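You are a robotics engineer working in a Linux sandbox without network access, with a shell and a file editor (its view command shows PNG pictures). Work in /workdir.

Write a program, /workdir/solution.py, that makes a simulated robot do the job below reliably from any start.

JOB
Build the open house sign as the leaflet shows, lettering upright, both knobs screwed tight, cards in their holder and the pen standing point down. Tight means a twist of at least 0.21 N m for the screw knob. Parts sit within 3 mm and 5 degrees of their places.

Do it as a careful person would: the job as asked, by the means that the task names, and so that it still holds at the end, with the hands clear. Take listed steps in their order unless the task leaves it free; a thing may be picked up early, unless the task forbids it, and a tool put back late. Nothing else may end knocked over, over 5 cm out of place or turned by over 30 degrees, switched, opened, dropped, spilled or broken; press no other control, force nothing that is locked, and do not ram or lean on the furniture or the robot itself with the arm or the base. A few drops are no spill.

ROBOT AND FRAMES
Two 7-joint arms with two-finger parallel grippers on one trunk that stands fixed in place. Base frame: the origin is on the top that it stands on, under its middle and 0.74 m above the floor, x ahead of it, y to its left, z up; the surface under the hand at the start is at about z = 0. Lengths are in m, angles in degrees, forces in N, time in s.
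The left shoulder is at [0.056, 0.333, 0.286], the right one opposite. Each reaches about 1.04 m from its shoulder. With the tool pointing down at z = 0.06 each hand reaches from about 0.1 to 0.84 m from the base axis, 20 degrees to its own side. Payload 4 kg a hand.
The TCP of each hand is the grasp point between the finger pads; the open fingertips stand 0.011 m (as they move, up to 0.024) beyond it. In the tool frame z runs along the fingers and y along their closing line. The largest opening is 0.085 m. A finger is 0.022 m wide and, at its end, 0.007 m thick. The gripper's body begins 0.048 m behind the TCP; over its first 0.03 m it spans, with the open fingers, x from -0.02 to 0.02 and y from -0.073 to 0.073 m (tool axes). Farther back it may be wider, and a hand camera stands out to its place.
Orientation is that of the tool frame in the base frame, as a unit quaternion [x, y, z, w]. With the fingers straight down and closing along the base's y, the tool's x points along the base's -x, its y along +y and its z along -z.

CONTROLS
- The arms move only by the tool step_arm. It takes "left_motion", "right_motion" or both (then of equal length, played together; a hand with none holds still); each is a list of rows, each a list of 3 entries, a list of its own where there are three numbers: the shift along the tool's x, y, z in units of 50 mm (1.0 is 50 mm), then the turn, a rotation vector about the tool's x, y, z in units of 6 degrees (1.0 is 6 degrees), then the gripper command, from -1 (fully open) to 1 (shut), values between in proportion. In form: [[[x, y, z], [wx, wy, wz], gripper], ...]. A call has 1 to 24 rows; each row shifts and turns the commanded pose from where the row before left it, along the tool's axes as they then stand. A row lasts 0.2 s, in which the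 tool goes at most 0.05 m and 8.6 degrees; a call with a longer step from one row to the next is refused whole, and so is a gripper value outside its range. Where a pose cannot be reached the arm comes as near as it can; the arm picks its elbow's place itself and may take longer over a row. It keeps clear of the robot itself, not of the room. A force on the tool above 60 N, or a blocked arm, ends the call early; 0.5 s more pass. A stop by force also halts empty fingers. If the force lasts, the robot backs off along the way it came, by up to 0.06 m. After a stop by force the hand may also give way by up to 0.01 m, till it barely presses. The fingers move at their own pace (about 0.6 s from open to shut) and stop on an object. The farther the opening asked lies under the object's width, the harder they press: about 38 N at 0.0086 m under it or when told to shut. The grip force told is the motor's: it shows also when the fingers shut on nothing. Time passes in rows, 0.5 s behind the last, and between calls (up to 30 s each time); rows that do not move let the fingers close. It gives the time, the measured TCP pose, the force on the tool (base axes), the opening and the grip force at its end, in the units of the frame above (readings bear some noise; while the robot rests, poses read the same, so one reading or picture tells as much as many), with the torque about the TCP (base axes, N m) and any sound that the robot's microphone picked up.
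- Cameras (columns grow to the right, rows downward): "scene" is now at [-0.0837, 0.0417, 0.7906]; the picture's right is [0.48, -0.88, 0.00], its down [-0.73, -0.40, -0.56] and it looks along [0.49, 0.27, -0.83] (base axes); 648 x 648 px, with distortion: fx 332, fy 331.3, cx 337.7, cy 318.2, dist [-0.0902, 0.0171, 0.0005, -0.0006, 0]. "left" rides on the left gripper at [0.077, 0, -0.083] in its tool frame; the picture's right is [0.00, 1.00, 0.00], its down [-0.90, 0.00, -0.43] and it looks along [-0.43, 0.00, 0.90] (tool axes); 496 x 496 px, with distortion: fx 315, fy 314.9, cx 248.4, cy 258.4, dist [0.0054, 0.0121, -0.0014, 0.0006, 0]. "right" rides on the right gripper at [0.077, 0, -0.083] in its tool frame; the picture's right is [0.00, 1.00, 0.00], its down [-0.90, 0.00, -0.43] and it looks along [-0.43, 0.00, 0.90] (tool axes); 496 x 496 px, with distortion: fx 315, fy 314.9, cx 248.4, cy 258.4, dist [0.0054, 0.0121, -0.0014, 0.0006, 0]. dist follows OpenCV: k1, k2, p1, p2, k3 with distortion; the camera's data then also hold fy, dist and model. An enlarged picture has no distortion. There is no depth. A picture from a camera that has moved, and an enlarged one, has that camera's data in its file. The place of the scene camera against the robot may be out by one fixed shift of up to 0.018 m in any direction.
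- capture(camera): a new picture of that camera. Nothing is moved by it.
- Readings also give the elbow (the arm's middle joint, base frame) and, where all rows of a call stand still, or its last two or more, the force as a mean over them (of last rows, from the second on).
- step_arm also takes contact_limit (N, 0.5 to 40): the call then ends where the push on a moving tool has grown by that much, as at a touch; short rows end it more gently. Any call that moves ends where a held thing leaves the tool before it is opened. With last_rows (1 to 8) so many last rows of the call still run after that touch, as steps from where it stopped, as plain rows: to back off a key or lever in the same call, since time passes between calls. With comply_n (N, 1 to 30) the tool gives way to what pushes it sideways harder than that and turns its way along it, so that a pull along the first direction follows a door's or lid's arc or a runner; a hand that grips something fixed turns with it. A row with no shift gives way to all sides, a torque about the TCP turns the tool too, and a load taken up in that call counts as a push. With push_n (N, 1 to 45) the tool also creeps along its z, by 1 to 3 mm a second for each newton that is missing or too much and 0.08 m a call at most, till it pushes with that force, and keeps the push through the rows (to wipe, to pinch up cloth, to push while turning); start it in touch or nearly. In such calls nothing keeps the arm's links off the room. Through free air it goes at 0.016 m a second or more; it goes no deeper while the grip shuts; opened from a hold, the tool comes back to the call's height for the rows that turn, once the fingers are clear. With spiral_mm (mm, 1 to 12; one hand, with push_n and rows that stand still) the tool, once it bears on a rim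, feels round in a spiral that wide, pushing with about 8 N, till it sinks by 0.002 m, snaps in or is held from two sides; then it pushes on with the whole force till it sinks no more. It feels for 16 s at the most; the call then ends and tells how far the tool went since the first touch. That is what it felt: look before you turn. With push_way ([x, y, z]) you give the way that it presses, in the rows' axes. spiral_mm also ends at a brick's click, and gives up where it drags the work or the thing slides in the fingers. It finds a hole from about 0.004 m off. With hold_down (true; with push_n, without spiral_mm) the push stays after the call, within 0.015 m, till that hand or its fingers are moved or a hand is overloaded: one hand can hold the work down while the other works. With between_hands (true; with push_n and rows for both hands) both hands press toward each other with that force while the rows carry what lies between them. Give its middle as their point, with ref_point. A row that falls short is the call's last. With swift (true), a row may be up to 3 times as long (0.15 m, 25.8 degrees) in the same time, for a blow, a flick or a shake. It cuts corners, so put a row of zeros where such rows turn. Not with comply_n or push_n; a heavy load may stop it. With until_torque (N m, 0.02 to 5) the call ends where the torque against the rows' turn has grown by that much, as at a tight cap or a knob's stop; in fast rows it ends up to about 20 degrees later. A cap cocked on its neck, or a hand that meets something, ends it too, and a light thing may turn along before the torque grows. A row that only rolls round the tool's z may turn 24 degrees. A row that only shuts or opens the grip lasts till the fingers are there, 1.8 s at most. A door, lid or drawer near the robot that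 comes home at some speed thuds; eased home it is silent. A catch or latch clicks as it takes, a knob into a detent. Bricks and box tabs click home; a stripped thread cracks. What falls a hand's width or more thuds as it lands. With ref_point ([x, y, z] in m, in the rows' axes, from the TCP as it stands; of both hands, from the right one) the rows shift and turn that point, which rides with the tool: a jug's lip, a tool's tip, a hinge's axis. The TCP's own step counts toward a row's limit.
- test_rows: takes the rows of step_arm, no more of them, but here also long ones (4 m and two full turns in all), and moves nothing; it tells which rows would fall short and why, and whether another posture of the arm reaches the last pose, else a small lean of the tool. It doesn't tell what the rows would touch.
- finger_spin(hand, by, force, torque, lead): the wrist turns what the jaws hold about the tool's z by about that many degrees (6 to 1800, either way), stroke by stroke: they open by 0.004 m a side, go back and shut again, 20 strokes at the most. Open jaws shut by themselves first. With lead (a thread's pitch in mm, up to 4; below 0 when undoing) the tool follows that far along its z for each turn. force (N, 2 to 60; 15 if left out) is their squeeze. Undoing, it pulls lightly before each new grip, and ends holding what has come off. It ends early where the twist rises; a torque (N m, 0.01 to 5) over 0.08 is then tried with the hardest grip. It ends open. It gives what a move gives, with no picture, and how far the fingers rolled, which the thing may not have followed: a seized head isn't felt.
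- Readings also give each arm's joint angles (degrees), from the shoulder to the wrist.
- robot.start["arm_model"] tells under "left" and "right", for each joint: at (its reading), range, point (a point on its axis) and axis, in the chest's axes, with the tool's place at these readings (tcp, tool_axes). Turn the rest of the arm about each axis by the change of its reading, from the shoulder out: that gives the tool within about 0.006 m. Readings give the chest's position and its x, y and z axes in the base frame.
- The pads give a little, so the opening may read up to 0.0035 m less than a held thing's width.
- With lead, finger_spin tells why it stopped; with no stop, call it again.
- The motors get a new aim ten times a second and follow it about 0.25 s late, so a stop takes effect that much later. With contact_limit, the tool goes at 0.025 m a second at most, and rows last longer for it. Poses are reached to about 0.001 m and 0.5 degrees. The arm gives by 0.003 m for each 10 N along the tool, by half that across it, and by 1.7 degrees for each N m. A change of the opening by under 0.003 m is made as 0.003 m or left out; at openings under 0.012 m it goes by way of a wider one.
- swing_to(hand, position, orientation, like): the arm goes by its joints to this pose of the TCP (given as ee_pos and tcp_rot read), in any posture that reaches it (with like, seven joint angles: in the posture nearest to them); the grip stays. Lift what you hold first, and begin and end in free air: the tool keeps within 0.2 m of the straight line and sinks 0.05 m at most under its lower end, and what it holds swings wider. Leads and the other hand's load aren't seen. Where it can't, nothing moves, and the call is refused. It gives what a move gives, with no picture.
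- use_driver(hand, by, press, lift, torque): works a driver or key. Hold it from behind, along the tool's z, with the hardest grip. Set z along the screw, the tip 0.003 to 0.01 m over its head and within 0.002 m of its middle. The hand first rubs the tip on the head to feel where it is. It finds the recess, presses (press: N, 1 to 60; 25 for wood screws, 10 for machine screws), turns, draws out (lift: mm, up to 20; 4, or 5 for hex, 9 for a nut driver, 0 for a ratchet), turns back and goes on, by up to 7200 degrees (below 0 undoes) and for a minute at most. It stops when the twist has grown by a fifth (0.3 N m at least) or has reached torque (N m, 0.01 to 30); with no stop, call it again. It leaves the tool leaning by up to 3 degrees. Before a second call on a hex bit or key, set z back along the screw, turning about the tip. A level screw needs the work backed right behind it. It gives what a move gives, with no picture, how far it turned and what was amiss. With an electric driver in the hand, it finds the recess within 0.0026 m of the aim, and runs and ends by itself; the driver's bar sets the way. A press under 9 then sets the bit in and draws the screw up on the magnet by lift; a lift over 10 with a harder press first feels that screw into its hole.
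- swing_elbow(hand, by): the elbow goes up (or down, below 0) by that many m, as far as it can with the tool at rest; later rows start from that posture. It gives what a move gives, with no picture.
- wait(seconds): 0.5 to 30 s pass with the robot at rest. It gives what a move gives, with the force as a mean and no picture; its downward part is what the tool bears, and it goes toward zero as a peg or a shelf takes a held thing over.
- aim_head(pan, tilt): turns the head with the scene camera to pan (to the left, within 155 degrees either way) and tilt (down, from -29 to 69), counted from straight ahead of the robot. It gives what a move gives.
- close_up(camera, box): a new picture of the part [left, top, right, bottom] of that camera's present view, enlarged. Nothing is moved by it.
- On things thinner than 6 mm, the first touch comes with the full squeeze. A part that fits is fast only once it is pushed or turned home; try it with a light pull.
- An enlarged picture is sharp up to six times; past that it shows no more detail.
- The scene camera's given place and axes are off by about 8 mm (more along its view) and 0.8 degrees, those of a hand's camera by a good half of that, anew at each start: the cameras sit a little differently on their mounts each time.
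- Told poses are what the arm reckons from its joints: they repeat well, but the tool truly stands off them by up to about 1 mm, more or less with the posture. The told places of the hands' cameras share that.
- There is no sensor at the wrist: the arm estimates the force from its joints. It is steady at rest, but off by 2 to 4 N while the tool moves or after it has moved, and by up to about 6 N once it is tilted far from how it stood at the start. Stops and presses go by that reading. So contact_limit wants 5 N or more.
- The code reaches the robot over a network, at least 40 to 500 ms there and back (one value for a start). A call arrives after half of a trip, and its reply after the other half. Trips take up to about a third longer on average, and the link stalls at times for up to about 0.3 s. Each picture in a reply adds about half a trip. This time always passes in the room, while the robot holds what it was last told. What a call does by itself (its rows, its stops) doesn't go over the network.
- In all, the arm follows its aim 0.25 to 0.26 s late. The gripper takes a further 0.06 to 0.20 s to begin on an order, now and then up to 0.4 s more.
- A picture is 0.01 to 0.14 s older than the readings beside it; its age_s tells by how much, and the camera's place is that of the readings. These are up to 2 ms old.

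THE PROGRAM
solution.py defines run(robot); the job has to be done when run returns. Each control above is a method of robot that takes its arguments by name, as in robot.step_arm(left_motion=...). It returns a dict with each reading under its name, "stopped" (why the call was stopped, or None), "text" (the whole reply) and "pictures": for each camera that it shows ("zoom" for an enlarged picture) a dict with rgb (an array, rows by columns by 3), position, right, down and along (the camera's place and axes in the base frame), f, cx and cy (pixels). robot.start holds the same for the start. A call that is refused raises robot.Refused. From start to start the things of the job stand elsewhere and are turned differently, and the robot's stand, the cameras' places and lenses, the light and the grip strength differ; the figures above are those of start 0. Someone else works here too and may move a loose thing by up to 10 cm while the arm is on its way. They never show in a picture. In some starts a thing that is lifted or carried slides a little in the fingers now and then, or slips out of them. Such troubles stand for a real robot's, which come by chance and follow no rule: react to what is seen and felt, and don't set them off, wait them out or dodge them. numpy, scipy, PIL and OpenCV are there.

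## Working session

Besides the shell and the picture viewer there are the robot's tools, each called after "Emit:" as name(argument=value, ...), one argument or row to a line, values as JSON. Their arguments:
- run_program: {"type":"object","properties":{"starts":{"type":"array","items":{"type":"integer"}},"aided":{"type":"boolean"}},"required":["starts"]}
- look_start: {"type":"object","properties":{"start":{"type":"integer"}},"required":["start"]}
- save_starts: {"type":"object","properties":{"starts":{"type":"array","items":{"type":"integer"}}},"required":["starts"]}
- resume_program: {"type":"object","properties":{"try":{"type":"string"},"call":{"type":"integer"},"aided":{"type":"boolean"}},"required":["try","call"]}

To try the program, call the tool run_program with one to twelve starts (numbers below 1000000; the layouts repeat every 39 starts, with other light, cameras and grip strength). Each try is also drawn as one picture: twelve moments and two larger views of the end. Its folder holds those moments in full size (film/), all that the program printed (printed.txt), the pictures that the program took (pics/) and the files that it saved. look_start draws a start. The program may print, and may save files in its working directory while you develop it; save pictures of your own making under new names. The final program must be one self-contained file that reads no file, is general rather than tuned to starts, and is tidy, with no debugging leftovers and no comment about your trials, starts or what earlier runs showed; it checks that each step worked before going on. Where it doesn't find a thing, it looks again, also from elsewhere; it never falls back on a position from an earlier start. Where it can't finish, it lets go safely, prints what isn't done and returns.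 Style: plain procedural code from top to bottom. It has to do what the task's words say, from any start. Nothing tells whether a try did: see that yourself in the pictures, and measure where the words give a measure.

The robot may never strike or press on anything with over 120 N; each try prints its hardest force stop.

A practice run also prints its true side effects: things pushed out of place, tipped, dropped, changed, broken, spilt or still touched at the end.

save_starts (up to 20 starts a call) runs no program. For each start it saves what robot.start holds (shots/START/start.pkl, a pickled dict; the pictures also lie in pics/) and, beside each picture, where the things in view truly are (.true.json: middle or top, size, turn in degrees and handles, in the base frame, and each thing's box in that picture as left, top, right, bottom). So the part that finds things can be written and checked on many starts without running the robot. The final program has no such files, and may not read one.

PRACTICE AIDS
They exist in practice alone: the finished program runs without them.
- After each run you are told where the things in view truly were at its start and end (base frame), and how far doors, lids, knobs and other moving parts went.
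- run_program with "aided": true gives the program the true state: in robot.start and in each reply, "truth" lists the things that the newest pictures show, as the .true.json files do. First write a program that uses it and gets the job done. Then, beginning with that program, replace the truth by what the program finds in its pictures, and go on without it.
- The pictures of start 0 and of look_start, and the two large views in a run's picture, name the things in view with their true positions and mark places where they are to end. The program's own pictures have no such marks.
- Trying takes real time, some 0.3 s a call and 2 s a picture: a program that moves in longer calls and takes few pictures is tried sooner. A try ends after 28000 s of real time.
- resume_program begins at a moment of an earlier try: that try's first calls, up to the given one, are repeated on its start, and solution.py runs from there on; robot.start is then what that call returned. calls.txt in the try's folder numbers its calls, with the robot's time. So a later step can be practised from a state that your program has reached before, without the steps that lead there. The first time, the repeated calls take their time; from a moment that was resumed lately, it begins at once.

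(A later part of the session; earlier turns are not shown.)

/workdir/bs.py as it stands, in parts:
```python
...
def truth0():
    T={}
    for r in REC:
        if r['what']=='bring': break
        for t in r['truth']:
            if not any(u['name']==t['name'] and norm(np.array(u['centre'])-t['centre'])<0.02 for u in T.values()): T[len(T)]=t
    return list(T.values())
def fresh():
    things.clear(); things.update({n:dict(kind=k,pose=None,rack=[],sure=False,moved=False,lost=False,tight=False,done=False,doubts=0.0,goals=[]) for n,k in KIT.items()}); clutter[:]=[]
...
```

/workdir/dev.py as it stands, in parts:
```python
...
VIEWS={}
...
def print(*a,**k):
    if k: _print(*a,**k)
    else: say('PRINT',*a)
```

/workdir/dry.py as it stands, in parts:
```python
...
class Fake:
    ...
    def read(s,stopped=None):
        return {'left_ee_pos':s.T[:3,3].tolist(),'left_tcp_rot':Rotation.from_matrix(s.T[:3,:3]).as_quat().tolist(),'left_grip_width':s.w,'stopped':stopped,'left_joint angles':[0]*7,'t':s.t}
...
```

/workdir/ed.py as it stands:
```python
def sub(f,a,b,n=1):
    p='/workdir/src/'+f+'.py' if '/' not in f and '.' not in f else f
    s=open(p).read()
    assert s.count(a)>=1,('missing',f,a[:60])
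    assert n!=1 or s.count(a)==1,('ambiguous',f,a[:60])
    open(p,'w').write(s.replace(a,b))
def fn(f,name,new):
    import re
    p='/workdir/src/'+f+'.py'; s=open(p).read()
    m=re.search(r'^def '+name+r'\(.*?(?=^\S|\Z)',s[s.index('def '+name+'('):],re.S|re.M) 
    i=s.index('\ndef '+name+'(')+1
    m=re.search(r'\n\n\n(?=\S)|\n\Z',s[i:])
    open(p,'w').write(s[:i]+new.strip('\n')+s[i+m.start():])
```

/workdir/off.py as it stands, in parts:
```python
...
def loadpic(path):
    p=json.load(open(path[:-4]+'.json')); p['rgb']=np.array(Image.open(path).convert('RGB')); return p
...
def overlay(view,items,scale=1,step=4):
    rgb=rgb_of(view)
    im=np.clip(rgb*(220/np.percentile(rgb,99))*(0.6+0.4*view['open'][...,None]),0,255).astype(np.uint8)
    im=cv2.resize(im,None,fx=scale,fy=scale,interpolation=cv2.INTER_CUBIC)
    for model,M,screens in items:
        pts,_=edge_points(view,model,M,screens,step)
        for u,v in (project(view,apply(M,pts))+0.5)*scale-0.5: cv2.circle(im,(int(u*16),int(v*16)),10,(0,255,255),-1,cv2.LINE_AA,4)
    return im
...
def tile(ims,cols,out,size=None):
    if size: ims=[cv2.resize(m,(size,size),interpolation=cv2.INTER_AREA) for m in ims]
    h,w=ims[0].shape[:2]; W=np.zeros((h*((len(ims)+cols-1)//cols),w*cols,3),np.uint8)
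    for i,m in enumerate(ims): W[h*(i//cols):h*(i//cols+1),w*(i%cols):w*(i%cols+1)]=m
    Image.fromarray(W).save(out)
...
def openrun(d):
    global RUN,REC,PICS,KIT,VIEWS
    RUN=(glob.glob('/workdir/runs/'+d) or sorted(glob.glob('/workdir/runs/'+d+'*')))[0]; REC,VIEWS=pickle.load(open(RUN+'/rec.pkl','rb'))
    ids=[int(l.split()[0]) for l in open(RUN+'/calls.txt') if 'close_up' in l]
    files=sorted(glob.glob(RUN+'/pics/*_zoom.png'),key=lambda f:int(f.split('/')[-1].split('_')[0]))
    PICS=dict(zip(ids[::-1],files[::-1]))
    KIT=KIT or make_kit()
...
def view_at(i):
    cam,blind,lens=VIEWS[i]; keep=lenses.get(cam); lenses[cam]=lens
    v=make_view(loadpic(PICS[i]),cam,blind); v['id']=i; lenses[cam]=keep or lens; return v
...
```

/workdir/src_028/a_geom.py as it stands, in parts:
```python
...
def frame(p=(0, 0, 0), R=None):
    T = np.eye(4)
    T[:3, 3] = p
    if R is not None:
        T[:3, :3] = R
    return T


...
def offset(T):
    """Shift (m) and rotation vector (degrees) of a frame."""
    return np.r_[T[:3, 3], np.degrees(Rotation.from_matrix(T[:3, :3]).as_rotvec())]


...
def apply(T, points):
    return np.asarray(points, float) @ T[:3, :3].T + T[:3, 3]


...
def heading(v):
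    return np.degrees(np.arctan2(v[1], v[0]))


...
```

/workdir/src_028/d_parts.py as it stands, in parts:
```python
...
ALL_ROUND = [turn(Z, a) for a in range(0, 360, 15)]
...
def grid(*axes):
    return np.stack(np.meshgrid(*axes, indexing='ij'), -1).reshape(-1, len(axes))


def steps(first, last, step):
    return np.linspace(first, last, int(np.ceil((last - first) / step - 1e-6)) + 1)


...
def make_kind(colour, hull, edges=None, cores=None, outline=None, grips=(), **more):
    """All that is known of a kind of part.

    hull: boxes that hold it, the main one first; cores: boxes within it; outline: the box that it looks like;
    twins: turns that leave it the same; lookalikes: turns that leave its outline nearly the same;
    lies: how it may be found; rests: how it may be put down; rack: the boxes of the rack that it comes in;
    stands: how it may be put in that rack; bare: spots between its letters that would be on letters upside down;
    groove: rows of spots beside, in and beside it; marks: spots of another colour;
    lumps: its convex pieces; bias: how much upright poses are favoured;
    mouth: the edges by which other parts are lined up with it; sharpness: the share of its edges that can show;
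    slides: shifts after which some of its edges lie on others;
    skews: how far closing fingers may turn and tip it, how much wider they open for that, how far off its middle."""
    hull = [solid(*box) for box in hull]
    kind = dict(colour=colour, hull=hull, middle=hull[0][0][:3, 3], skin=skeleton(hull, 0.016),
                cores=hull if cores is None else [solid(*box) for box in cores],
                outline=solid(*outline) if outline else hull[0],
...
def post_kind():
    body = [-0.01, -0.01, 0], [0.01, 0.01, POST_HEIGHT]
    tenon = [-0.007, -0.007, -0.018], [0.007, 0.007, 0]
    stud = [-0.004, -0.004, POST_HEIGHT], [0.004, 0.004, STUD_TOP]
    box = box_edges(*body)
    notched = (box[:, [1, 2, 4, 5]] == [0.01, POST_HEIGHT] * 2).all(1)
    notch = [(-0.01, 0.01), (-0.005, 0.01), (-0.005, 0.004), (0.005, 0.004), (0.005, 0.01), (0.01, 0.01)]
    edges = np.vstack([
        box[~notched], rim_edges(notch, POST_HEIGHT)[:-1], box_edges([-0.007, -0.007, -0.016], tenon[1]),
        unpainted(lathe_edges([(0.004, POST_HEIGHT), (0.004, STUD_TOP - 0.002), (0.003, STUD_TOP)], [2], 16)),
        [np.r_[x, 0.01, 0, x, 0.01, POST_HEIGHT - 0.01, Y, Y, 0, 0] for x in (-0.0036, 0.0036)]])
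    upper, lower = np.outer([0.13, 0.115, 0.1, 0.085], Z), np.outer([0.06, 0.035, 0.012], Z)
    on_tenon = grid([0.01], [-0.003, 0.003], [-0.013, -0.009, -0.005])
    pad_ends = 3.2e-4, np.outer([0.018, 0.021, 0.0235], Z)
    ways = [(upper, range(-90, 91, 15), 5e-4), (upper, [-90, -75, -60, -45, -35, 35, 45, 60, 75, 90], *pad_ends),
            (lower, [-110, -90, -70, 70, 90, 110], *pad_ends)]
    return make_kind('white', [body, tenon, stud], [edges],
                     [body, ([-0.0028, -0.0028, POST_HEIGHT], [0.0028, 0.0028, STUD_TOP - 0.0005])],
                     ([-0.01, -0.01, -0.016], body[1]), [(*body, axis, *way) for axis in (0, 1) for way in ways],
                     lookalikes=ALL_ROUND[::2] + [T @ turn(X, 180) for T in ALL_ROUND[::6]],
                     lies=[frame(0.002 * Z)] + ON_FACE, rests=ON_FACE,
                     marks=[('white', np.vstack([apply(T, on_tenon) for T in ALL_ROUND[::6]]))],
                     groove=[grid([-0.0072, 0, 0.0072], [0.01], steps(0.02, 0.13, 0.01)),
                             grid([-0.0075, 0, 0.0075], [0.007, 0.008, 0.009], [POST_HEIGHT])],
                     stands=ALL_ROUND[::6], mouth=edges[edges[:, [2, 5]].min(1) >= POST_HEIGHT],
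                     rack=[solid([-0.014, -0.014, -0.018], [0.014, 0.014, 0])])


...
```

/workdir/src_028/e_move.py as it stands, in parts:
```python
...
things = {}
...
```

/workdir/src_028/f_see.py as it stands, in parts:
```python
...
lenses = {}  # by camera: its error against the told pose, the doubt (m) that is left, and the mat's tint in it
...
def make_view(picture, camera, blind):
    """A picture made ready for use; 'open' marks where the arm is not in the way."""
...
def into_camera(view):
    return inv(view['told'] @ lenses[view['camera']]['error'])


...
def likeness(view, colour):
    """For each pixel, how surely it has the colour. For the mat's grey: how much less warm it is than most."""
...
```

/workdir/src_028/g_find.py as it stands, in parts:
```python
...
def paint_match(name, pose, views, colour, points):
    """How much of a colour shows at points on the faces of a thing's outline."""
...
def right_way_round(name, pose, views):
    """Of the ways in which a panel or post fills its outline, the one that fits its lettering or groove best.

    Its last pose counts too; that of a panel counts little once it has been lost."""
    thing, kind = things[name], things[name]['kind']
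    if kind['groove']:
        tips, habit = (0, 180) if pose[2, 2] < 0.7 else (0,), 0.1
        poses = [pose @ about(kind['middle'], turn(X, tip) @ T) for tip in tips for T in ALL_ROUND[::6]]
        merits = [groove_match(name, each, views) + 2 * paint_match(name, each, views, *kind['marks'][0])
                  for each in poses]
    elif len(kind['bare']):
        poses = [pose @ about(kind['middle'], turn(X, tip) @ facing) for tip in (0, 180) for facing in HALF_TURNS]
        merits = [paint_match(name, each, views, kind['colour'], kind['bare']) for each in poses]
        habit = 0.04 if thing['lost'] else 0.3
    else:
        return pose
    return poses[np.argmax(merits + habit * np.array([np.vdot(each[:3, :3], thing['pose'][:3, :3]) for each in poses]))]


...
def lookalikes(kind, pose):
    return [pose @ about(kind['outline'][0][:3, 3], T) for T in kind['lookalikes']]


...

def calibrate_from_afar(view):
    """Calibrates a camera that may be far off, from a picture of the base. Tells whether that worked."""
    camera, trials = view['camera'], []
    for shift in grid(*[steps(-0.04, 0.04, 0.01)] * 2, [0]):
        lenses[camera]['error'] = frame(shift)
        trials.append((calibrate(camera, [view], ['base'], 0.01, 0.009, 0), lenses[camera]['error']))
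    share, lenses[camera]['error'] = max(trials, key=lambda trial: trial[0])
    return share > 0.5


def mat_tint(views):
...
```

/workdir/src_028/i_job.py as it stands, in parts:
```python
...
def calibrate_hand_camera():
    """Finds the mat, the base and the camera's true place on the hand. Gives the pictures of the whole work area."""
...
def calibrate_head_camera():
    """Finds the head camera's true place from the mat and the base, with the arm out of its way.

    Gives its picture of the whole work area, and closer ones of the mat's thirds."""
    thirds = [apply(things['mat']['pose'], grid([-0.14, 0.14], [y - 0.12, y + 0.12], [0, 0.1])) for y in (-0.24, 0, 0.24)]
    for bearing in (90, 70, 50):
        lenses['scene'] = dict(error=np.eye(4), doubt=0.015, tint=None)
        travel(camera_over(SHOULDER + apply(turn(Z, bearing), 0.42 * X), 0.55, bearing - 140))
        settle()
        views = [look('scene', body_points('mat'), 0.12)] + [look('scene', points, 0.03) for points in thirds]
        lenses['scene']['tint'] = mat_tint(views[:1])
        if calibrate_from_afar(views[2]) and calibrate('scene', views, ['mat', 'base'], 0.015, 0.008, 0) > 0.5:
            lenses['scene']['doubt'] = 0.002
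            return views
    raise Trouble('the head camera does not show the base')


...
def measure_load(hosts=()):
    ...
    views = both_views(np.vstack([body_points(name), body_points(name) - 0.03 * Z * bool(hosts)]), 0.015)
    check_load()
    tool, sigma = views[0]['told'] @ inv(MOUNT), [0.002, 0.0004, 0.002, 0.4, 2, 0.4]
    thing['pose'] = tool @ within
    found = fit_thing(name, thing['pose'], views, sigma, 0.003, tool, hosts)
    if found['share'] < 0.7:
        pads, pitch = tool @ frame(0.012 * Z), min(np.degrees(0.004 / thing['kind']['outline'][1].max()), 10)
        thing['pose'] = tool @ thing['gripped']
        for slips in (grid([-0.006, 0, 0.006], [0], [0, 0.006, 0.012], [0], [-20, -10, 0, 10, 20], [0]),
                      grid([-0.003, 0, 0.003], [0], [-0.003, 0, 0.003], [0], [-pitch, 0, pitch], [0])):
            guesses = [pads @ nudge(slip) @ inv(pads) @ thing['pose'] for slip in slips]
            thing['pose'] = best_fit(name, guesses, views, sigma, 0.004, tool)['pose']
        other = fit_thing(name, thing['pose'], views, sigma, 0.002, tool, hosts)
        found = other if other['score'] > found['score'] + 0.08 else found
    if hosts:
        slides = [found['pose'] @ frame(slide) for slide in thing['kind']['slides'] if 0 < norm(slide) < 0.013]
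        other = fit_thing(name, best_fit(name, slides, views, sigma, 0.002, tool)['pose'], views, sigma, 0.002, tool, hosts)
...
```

View /workdir/a.png

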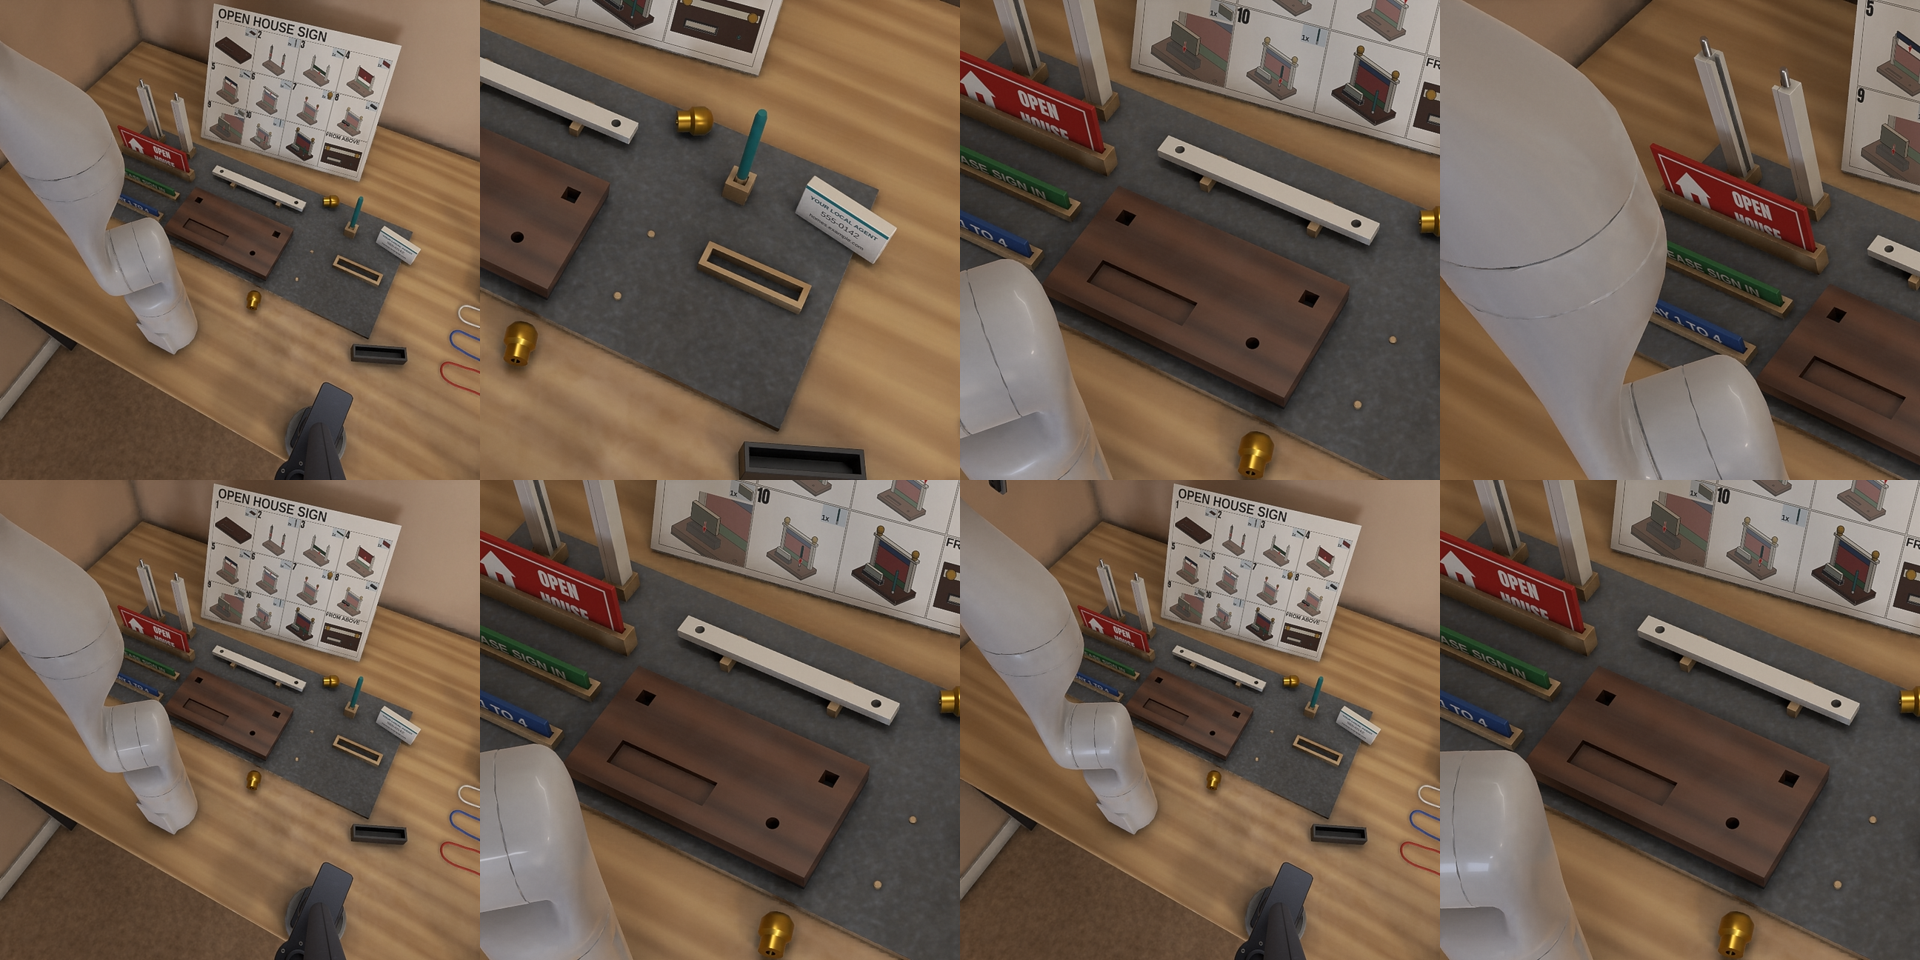

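```bash
cd /workdir && cat > e2.py <<'EOF'
from ed import *
fn('g_find','calibrate_from_afar','''
def calibrate_from_afar(view):
    """Calibrates a camera that may be far off, from a picture of the base, which may yet be the other way round."""
    lens, base, trials = lenses[view['camera']], things['base'], []
    for pose in lookalikes(base['kind'], base['pose']):
        for shift in grid(*[steps(-0.04, 0.04, 0.01)] * 2, [0]):
            base['pose'], lens['error'] = pose, frame(shift)
            trials.append((calibrate(view['camera'], [view], ['base'], 0.01, 0.009, 0), pose, lens['error']))
    _, base['pose'], lens['error'] = max(trials, key=lambda trial: trial[0])
''')
sub('i_job',"""        if calibrate_from_afar(views[2]) and calibrate('scene', views, ['mat', 'base'], 0.015, 0.008, 0) > 0.5:
""","""        calibrate_from_afar(views[2])
        if calibrate('scene', views, ['mat', 'base'], 0.015, 0.008, 0) > 0.4:
""")
EOF
python e2.py; cat > bs4.py <<'EOF'
# replay of the two calibrations
__name__='x'; exec(open('/workdir/bs.py').read())
openrun(sys.argv[1]); ids=sorted(VIEWS); fresh(); T=truth0(); it=iter(ids)
def look(camera,*a):
    i=next(it); assert VIEWS[i][0]==camera,(i,camera); lens=lenses[camera]
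    v=make_view(loadpic(PICS[i]),camera,VIEWS[i][1]); v['id']=i; return v
travel=lambda *a:None; settle=lambda:None; view_of=lambda *a:None; locate=lambda n:None; find_clutter=lambda v:[]
_c=calibrate; L=[]
def calibrate(c,v,*a):
    r=_c(c,v,*a); L.append((c,len(v),r,round(heading(things['base']['pose'][:3,0])) if things['base']['pose'] is not None else 0)); return r
calibrate_hand_camera(); y=heading(things['base']['pose'][:3,0]); t=time.time(); calibrate_head_camera()
one=[x for x in L if x[1]==1]
print(RUN[-12:],'hand %.2f yaw %.0f'%(L[1][2],y),'afar right %.2f wrong %.2f'%(max(x[2] for x in one if abs(x[3])<20),max(x[2] for x in one if abs(x[3])>20)),'all',[round(x[2],2) for x in L if x[1]==4],'%.0fs'%(time.time()-t),flush=True)
EOF
cat bs.sh; ./bs.sh bs4.py $(ls runs | grep "028_\|027_")
```

```text
#!/bin/sh
# runs a benchmark script on two cores: bs.sh script.py runs...
s=$1; shift
[ $# = 0 ] && set -- $(ls runs | grep -E '^02[13]_')
printf '%s\n' "$@" | OMP_NUM_THREADS=1 OPENBLAS_NUM_THREADS=1 xargs -P2 -n1 python $s
027_start106 hand 0.90 yaw 0 afar right 0.84 wrong 0.59 all [np.float64(0.85)] 4s
027_start120 hand 0.89 yaw -0 afar right 0.87 wrong 0.62 all [np.float64(0.79)] 4s
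027_start121 hand 0.88 yaw 0 afar right 0.87 wrong 0.60 all [np.float64(0.83)] 4s
027_start122 hand 0.85 yaw 0 afar right 0.86 wrong 0.59 all [np.float64(0.84)] 4s
027_start123 hand 0.85 yaw 0 afar right 0.82 wrong 0.54 all [np.float64(0.83)] 4s
027_start124 hand 0.88 yaw 0 afar right 0.86 wrong 0.58 all [np.float64(0.85)] 4s
027_start126 hand 0.86 yaw 0 afar right 0.88 wrong 0.52 all [np.float64(0.82)] 4s
027_start125 hand 0.85 yaw 0 afar right 0.87 wrong 0.58 all [np.float64(0.84)] 4s
027_start128 hand 0.82 yaw 0 afar right 0.87 wrong 0.61 all [np.float64(0.82)] 4s
027_start130 hand 0.73 yaw 180 afar right 0.79 wrong 0.51 all [np.float64(0.78)] 4s
027_start131 hand 0.80 yaw 0 afar right 0.82 wrong 0.50 all [np.float64(0.8)] 3s
/027_start90 hand 0.87 yaw 0 afar right 0.79 wrong 0.52 all [np.float64(0.8)] 4s
028_start166 hand 0.86 yaw 0 afar right 0.86 wrong 0.59 all [np.float64(0.86)] 3s
028_start173 hand 0.86 yaw 0 afar right 0.89 wrong 0.58 all [np.float64(0.81)] 4s
028_start174 hand 0.83 yaw 0 afar right 0.88 wrong 0.59 all [np.float64(0.86)] 4s
028_start175 hand 0.85 yaw 0 afar right 0.86 wrong 0.59 all [np.float64(0.83)] 4s
028_start177 hand 0.84 yaw 0 afar right 0.85 wrong 0.57 all [np.float64(0.82)] 3s
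028_start178 hand 0.84 yaw 0 afar right 0.87 wrong 0.59 all [np.float64(0.8)] 3s
028_start179 hand 0.74 yaw -180 afar right 0.44 wrong 0.38 all [np.float64(0.84)] 4s
028_start180 hand 0.89 yaw 0 afar right 0.88 wrong 0.61 all [np.float64(0.84)] 4s
028_start182 hand 0.89 yaw -0 afar right 0.82 wrong 0.54 all [np.float64(0.84)] 3s
028_start187 hand 0.86 yaw 0 afar right 0.86 wrong 0.59 all [np.float64(0.85)] 3s
028_start192 hand 0.81 yaw 0 afar right 0.85 wrong 0.57 all [np.float64(0.79)] 3s
028_start193 hand 0.90 yaw 0 afar right 0.76 wrong 0.57 all [np.float64(0.83)] 3s
```

```bash
cd /workdir && cat > t24.py <<'EOF'
exec(open('bs4.py').read())
print(offset(lenses['scene']['error'])*[1e3,1e3,1e3,1,1,1], lenses['scene']['tint'], lenses['left']['tint'])
print(np.array([x[2] for x in one]).reshape(2,9,9).round(2)[1 if abs(y)>90 else 0])
v=view_at(ids[5]) if 0 else make_view(loadpic(PICS[ids[5]]),'scene',VIEWS[ids[5]][1])
a=overlay(v,[(things['base']['kind'],into_camera(v)@things['base']['pose'],[])],1,5)
tile([a,np.dstack([likeness(v,'walnut')*255]*3).astype(np.uint8)],2,'a.png',640)
EOF
python t24.py 028_start179; python t24.py 028_start193 | tail -11;  python t24.py 028_start179 >/dev/null
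```

```text
028_start179 hand 0.74 yaw -180 afar right 0.44 wrong 0.38 all [np.float64(0.84)] 4s
[-12.722  18.496 -24.901   0.707   0.504  -1.077] [ 0.05  -0.045  4.291] [ 0.054 -0.035  4.202]
[[0.17 0.18 0.17 0.31 0.3  0.16 0.23 0.19 0.2 ]
 [0.18 0.22 0.23 0.24 0.31 0.21 0.19 0.2  0.21]
 [0.23 0.22 0.2  0.16 0.33 0.34 0.21 0.3  0.25]
 [0.2  0.17 0.24 0.19 0.39 0.44 0.34 0.26 0.21]
 [0.2  0.19 0.17 0.32 0.33 0.42 0.25 0.16 0.25]
 [0.24 0.33 0.31 0.34 0.26 0.33 0.3  0.23 0.23]
 [0.27 0.27 0.26 0.24 0.2  0.19 0.31 0.27 0.22]
 [0.27 0.19 0.2  0.19 0.24 0.24 0.32 0.3  0.2 ]
 [0.18 0.16 0.17 0.23 0.17 0.22 0.25 0.28 0.23]]
028_start193 hand 0.90 yaw 0 afar right 0.76 wrong 0.57 all [np.float64(0.83)] 3s
[-10.861  -0.796   8.85   -0.882  -0.34   -0.311] [ 0.05  -0.059  4.213] [ 0.144 -0.145  3.974]
[[0.18 0.17 0.2  0.26 0.34 0.17 0.2  0.21 0.29]
 [0.16 0.19 0.19 0.16 0.24 0.37 0.4  0.35 0.24]
 [0.18 0.18 0.14 0.19 0.21 0.74 0.47 0.28 0.19]
 [0.19 0.16 0.15 0.17 0.41 0.76 0.52 0.19 0.2 ]
 [0.17 0.13 0.17 0.36 0.38 0.31 0.35 0.4  0.17]
 [0.13 0.36 0.36 0.26 0.17 0.23 0.25 0.39 0.21]
 [0.34 0.33 0.22 0.2  0.2  0.2  0.24 0.39 0.38]
 [0.31 0.25 0.19 0.16 0.17 0.18 0.22 0.19 0.39]
 [0.23 0.14 0.19 0.18 0.16 0.18 0.16 0.27 0.24]]
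```

View /workdir/a.png

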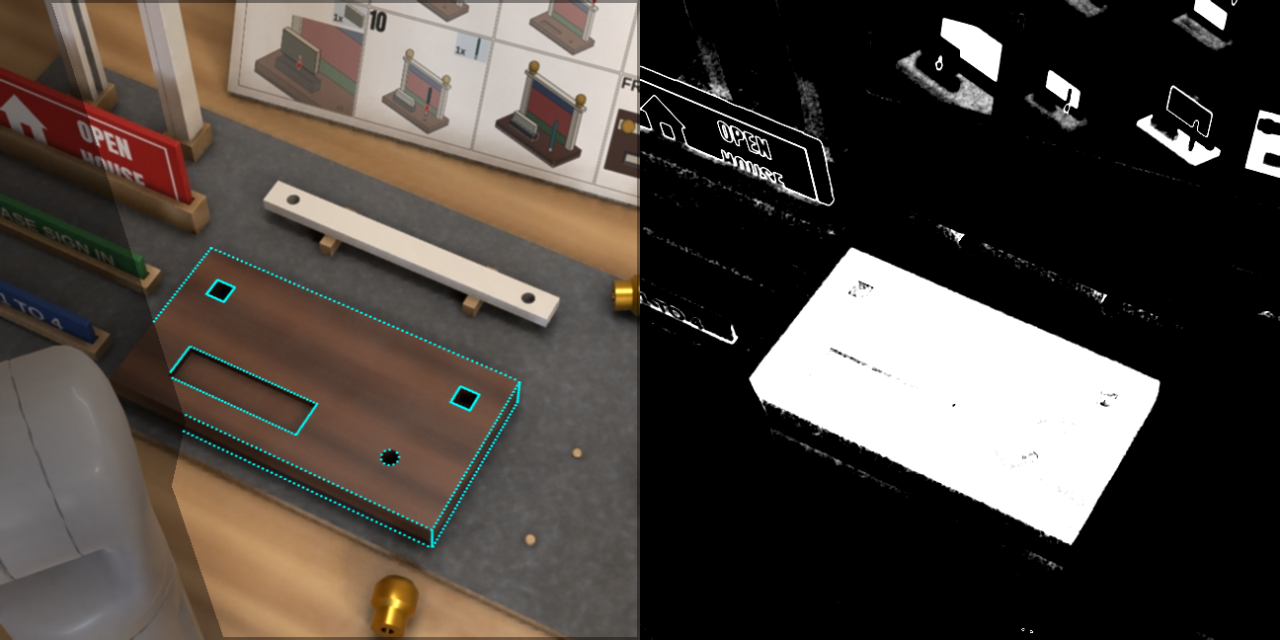

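```bash
cd /workdir && cat > e2.py <<'EOF'
from ed import *
sub('g_find',"grid(*[steps(-0.04, 0.04, 0.01)] * 2, [0]):","grid(*[steps(-0.04, 0.04, 0.01)] * 2, [-0.025, 0, 0.025]):")
sub('g_find',"['base'], 0.01, 0.009, 0), pose","['base'], 0.015, 0.009, 0), pose")
EOF
python e2.py; ./bs.sh bs4.py 028_start179 027_start130 028_start193 028_start192 027_start90 028_start166;  awk '$1>=266 && $1<=291' runs/028_start193/log.txt | cut -c1-220; grep -n "^ *27[0-9] \|^ *28[0-3] " runs/028_start193/calls.txt | cut -c1-250
```

```text
027_start130 hand 0.73 yaw 180 afar right 0.79 wrong 0.51 all [np.float64(0.78)] 12s
028_start179 hand 0.74 yaw -180 afar right 0.92 wrong 0.64 all [np.float64(0.84)] 12s
028_start193 hand 0.90 yaw 0 afar right 0.83 wrong 0.58 all [np.float64(0.83)] 9s
028_start192 hand 0.81 yaw 0 afar right 0.85 wrong 0.59 all [np.float64(0.79)] 9s
028_start166 hand 0.86 yaw 0 afar right 0.86 wrong 0.59 all [np.float64(0.86)] 10s
/027_start90 hand 0.87 yaw 0 afar right 0.79 wrong 0.52 all [np.float64(0.8)] 12s
269 536.2 grip 0.000 -> 0.0199 44.0
273 541.0    swing [-57.9, -0.8, -21.9, 117.8, -0.1, 62.8, 35.8] -> [-57.9, -0.8, -21.7, 117.6, -0.1, 63.1, 36.1]
277 545.2    fit second post pic 276 n 1 sh 0.54 p 0.83 (0.2790 0.4870 0.1422 y-89.9 t0.4) err[ 1.  -0.  16.2] T[y-90 t1] amiss 0.08
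277 545.2    fit second post pic 276 n 45 sh 0.54 p 0.83 (0.2790 0.4870 0.1422 y-89.9 t0.5) err[ 1.  -0.  16.2] T[y-90 t1] 
277 545.2    fit second post pic 276 n 27 sh 0.59 p 0.83 (0.2788 0.4869 0.1392 y-89.9 t0.8) err[ 0.8 -0.1 13.2] T[y-90 t1] 
277 545.2    fit second post pic 276 n 1 sh 0.59 p 0.83 (0.2788 0.4869 0.1392 y-89.9 t0.8) err[ 0.8 -0.1 13.2] T[y-90 t1] amiss 0.08
277 545.2    fit second post pic 276 n 6 sh 0.55 p 0.94 (0.2790 0.4869 0.1495 y-89.9 t0.3) err[ 1.  -0.1 23.5] T[y-90 t1] 
277 545.2    fit second post pic 276 n 1 sh 0.55 p 0.94 (0.2790 0.4869 0.1494 y-89.9 t0.3) err[ 1.  -0.1 23.4] T[y-90 t1] amiss 0.09
277 545.2 load moved [-0.7 -0.   0.3 -0.2 -0.1  0. ] host shift [ 0.3 -0.   0.1  0.   0.   0. ] w 0.0199
278 551.5 TROUBLE in move : the arm fell short of its aim
279 552.6 PRINT the arm fell short of its aim; trying again
280 553.7 TROUBLE in move : the arm fell short of its aim
281 554.9 PRINT the arm fell short of its aim; trying again
287 560.6    fit second post pic 286 n 1 sh 0.46 p 0.83 (0.4059 0.6891 0.1331 y-90.4 t0.1) err[ 2.9 -0.9 15.1] T[y-90 t3] 
287 560.6    fit second post pic 286 n 45 sh 0.48 p 0.84 (0.4060 0.6894 0.1337 y-90.3 t10.1) err[ 3.  -0.6 15.7] T[y-90 t3] 
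287 560.6    fit second post pic 286 n 27 sh 0.51 p 0.83 (0.4106 0.6894 0.1338 y-90.3 t7.2) err[ 7.6 -0.6 15.8] T[y-90 t3] 
287 560.6    fit second post pic 286 n 1 sh 0.51 p 0.83 (0.4106 0.6894 0.1338 y-90.3 t7.2) err[ 7.6 -0.6 15.8] T[y-90 t3] 
287 560.6 load moved [11.5 -0.6  0.1 -0.2 -7.3 -0.1] host shift [0. 0. 0. 0. 0. 0.] w 0.0199
290 567.5    stop: step_arm contact F [-0.7, 1.1, 0.1] w 0.0199
291 570.0 lowered short 17.4 feel [0. 0. 0.] off [0.63 0.02] (0.396 0.689 0.172 lean 7 cam -0) F [-1.8, 1.1, -0.1]
270:270 537.6 s step_arm
271:271 538.7 s step_arm
272:272 541.0 s step_arm
273:273 543.0 s swing_to
274:274 544.1 s step_arm
275:275 545.2 s wait
276:276 545.4 s close_up
277:277 545.7 s close_up
278:278 551.5 s step_arm
279:279 552.6 s wait
280:280 553.7 s step_arm
281:281 554.9 s wait
282:282 555.8 s step_arm
283:283 558.2 s step_arm
```

```bash
cd /workdir && cat > e2.py <<'EOF'
from ed import *
sub('d_parts',"""                     marks=[('white', np.vstack([apply(T, on_tenon) for T in ALL_ROUND[::6]]))],
""","""                     tenon=np.vstack([apply(T, on_tenon) for T in ALL_ROUND[::6]]),
""")
sub('g_find',"paint_match(name, each, views, *kind['marks'][0])","paint_match(name, each, views, 'white', kind['tenon'])")
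sub('d_parts',"groove: rows of spots beside, in and beside it; marks","groove: rows of spots beside, in and beside it; tenon: spots over that; marks")
EOF
python e2.py; N=8 python ev.py 028_start193 post 276; python - <<'EOF'
import pickle,numpy as np
R=pickle.load(open('/workdir/runs/028_start193/rec.pkl','rb'))[0]
seen=set()
for r in R:
    if 262<=r['call']<=331 and r['call'] not in seen:
        seen.add(r['call']); print(r['call'],r['hand']['aim'][:3,3].round(4),[(t['centre'],t['tilt']) for t in r['truth'] if 'post' in t['name']])
EOF
```

```text
028_193 load 276 second post ok  sh 0.85 p 0.73 n 269 e0  16.5 err [ 0.5 -0.1 -0.1] tilt   0.1 yaw    0.1 corr [-0.2 -0.  -0.1  0. ] amiss 0.08  3.2s
{'name': 'grooved post', 'centre': [0.278, 0.487, 0.126], 'size': [0.02, 0.02, 0.184], 'yaw': -90.0, 'tilt': 1, 'foot_top_z': [0.034, 0.218]}
    (0.2785 0.4869 0.1249 yaw -89.9 tilt 1.1) sh 0.85 p 0.73 sc 1.01
    (0.2786 0.4869 0.1250 yaw -89.9 tilt 1.1) sh 0.84 p 0.73 sc 1.01
    (0.2787 0.4869 0.1252 yaw -89.9 tilt 1.1) sh 0.83 p 0.73 sc 1.00
    (0.2786 0.4869 0.1251 yaw -89.9 tilt 1.1) sh 0.82 p 0.73 sc 0.99
    (0.2793 0.4869 0.1311 yaw -89.9 tilt 0.4) sh 0.65 p 0.80 sc 0.85
    (0.2774 0.4870 0.1259 yaw -89.9 tilt 2.5) sh 0.66 p 0.76 sc 0.85
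    (0.2806 0.4870 0.1286 yaw -89.9 tilt 1.8) sh 0.62 p 0.85 sc 0.84
    (0.2789 0.4869 0.1319 yaw -89.9 tilt 0.1) sh 0.64 p 0.76 sc 0.83
262 [0.4417 0.6899 0.3044] [([0.405, 0.69, 0.101], 0), ([0.28, 0.292, 0.109], 0)]
265 [0.4054 0.6893 0.2453] [([0.405, 0.69, 0.101], 0), ([0.28, 0.292, 0.109], 0)]
277 [0.2801 0.4877 0.196 ] [([0.278, 0.487, 0.126], 1), ([0.28, 0.292, 0.109], 0)]
287 [0.4061 0.6893 0.1883] [([0.403, 0.69, 0.118], 3), ([0.28, 0.292, 0.109], 0)]
295 [0.3955 0.6891 0.1869] [([0.4, 0.689, 0.115], 4), ([0.28, 0.292, 0.109], 0)]
303 [0.4032 0.6888 0.186 ] [([0.405, 0.689, 0.115], 1), ([0.28, 0.292, 0.109], 0)]
311 [0.4044 0.6885 0.1876] [([0.406, 0.69, 0.117], 1), ([0.28, 0.292, 0.109], 0)]
319 [0.4034 0.6893 0.1878] [([0.404, 0.69, 0.117], 0), ([0.28, 0.292, 0.109], 0)]
327 [0.4042 0.6879 0.1884] [([0.404, 0.689, 0.118], 1), ([0.28, 0.292, 0.109], 0)]
```

View /workdir/a.png

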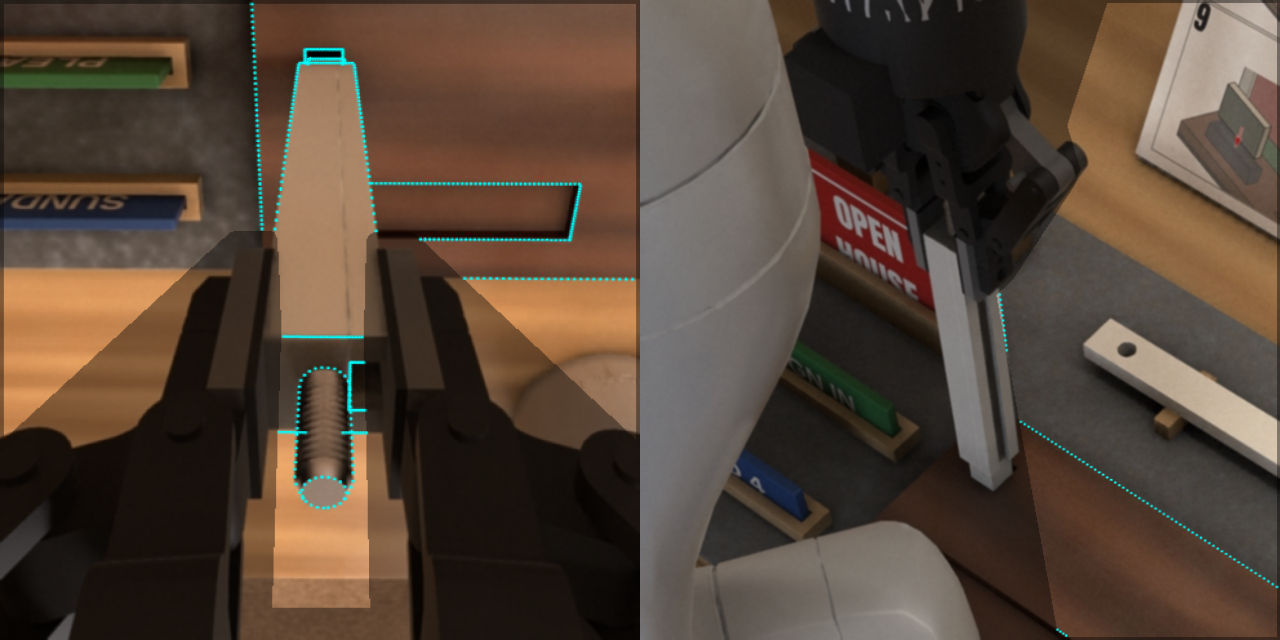

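```bash
cd /workdir && sed -i 's/\[0, 0.006, 0.012\], \[0\], \[-20/[0, 0.006, 0.012, 0.018], [0], [-20/' src/i_job.py && awk '$1>=128 && $1<=203' runs/028_start193/log.txt | grep -v swing | cut -c1-200 | awk '/ fit /{k=$1; last[k]=$0; next} {if(last[$1]){print last[$1]; delete last[$1]}; print}'; python ev.py 028_start193 "second knob" | head -20
```

```text
131 291.2 grip 0.000 -> 0.0392 43.6
136 296.0    fit second knob pic 135 n 1 sh 0.57 p 0.91 (0.4079 0.2254 0.0473 y30.0 t90.2) err[ 1.9 -5.6 -4.7] T[y-72 t89] 
136 296.0 load moved [-0.3  0.1 -0.1  0.  -0.  -0. ] host shift [0. 0. 0. 0. 0. 0.] w 0.0392
139 302.5    stop: step_arm contact F [0.4, -0.5, -1.4] w 0.0392
140 304.8 lowered short -0.3 feel [0. 0. 0.] off [ 0.16 -0.32] (0.403 0.234 0.039 lean 0 cam 120) F [0.1, -0.3, -1.7]
141 305.9 grip 0.048 -> 0.0479 0.1
145 308.5    fit second knob pic 144 n 3 sh 0.81 p 0.83 (0.4061 0.2326 0.0227 y16.6 t90.0) err[ 1.1 -0.4 -0.3] T[y-73 t90] 
145 308.5 plan second knob cost 13.5 tool (0.414 0.235 0.040 lean 0 cam 17) grasp [ 0. 17. 27.] w30  to [0.396, 0.214, 0.023] t90 4.7s
149 325.3    fit second knob pic 149 n 1 sh 0.80 p 0.93 (0.4057 0.2321 0.0227 y16.7 t90.0) err[ 0.7 -0.9 -0.3] T[y-73 t90] 
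149 325.3 plan second knob cost 6.6 tool (0.415 0.235 0.039 lean 38 cam -163) grasp [ 0.  16.5 28.4] w30  to [0.406, 0.23, 0.008] t0 0.1s
156 339.9    fit second knob pic 156 n 1 sh 0.90 p 0.94 (0.4059 0.2327 0.0227 y16.7 t90.0) err[ 0.9 -0.3 -0.3] T[y-73 t90] 
156 339.9 plan second knob cost 13.6 tool (0.414 0.235 0.040 lean 0 cam 17) grasp [ 0. 17. 27.] w30  to [0.396, 0.214, 0.023] t90 0.1s
163 354.3    fit second knob pic 163 n 1 sh 0.82 p 0.94 (0.4055 0.2318 0.0227 y16.6 t90.0) err[ 0.5 -1.2 -0.3] T[y-73 t90] 
163 354.3 plan second knob cost 6.6 tool (0.415 0.235 0.039 lean 38 cam -163) grasp [ 0.  16.5 28.4] w30  to [0.406, 0.23, 0.008] t0 0.1s
170 368.9    fit second knob pic 170 n 1 sh 0.92 p 0.94 (0.4060 0.2327 0.0227 y16.7 t90.0) err[ 1.  -0.3 -0.3] T[y-73 t90] 
170 368.9 plan second knob cost 13.6 tool (0.414 0.235 0.040 lean 0 cam 17) grasp [ 0. 17. 27.] w30  to [0.396, 0.214, 0.023] t90 0.1s
177 383.4    fit second knob pic 177 n 1 sh 0.80 p 0.94 (0.4056 0.2319 0.0227 y16.6 t90.0) err[ 0.6 -1.1 -0.3] T[y-73 t90] 
177 383.4 plan second knob cost 6.6 tool (0.415 0.235 0.039 lean 38 cam -163) grasp [ 0.  16.5 28.4] w30  to [0.406, 0.23, 0.008] t0 0.1s
184 398.3    fit second knob pic 184 n 1 sh 0.89 p 0.94 (0.4059 0.2327 0.0227 y16.7 t90.0) err[ 0.9 -0.3 -0.3] T[y-73 t90] 
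184 398.3 TROUBLE in take : the second knob could not be measured
185 399.7 PRINT the second knob could not be measured; trying again
194 413.9    fit second knob pic 190 n 3 sh 0.90 p 0.93 (0.4057 0.2324 0.0227 y16.9 t90.0) err[ 0.7 -0.6 -0.3] T[y-73 t90] 
194 413.9 plan second knob cost 9.5 tool (0.415 0.235 0.039 lean 38 cam -163) grasp [ 0.  16.5 28.4] w30  to [0.406, 0.23, 0.008] t0 0.1s
199 430.5    fit second knob pic 199 n 1 sh 0.90 p 0.94 (0.4058 0.2328 0.0227 y16.8 t90.0) err[ 0.8 -0.2 -0.3] T[y-73 t90] 
199 430.5 plan second knob cost 4.7 tool (0.415 0.236 0.039 lean 38 cam -163) grasp [ 0.  16.5 28.4] w30  to [0.406, 0.23, 0.008] t0 0.1s
203 436.6 grip 0.000 -> 0.0301 43.1
028_193 INSP  55 second knob ok  sh 0.96 p 0.92 n 249 e0   5.6 err [ 0.8 -1.  -0.3] tilt   0.0 yaw    0.0   1.4s
028_193 conf 127 second knob ok  sh 0.97 p 0.89 n 161 e0   1.3 err [ 0.9 -0.2 -0.3] tilt   0.0 yaw    0.1   0.0s
028_193 load 135 second knob ok  sh 0.50 p 0.86 n  97 e0   1.9 err [ 0.2 -2.1 -0.5] tilt   1.3 yaw   12.1   2.3s
028_193 insp 144 second knob ok  sh 0.81 p 0.83 n 222 e0   3.8 err [ 1.1 -0.4 -0.3] tilt   0.0 yaw   -0.4   1.1s
028_193 conf 149 second knob ok  sh 0.80 p 0.93 n 199 e0   1.2 err [ 0.7 -0.9 -0.3] tilt   0.0 yaw   -0.3   0.0s
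028_193 conf 156 second knob ok  sh 0.90 p 0.94 n 176 e0   1.1 err [ 0.9 -0.3 -0.3] tilt   0.0 yaw   -0.3   0.0s
028_193 conf 163 second knob ok  sh 0.82 p 0.94 n 198 e0   1.0 err [ 0.5 -1.2 -0.3] tilt   0.0 yaw   -0.4   0.0s
028_193 conf 170 second knob ok  sh 0.92 p 0.94 n 176 e0   1.3 err [ 1.  -0.3 -0.3] tilt   0.0 yaw   -0.3   0.0s
028_193 conf 177 second knob ok  sh 0.80 p 0.94 n 199 e0   1.1 err [ 0.6 -1.1 -0.3] tilt   0.0 yaw   -0.4   0.0s
028_193 conf 184 second knob ok  sh 0.89 p 0.94 n 176 e0   1.3 err [ 0.9 -0.3 -0.3] tilt   0.0 yaw   -0.3   0.0s
028_193 INSP 190 second knob ok  sh 0.90 p 0.93 n 262 e0   1.0 err [ 0.7 -0.6 -0.3] tilt   0.0 yaw   -0.1   1.4s
028_193 conf 199 second knob ok  sh 0.90 p 0.94 n 176 e0   0.9 err [ 0.8 -0.2 -0.3] tilt   0.0 yaw   -0.2   0.0s
028_193 load 211 second knob ok  sh 0.73 p 0.89 n 146 e0   0.8 err [ 0.5 -0.  -0.6] tilt   0.1 yaw    0.0   0.0s
028_193 insp 220 second knob ok  sh 0.76 p 0.92 n 265 e0   0.6 err [ 0.6  0.2 -0.3] tilt   0.0 yaw    0.0   0.2s
028_193 conf 604 second knob ok  sh 0.57 p 0.93 n 205 e0   0.8 err [ 0.2 -0.1 -0.3] tilt   0.0 yaw    0.0   0.0s
028_193 load 613 second knob ok  sh 0.80 p 0.88 n 139 e0   1.1 err [-0.3 -0.3 -0.1] tilt   0.2 yaw    0.0 corr [-0.5  0.7  0.1  0. ] amiss 0.08  0.2s
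028_193 insp 632 second knob ok  sh 0.90 p 0.94 n 237 e0   0.3 err [ 0.3 -0.9  0.6] tilt   0.1 yaw    0.0   0.2s
```

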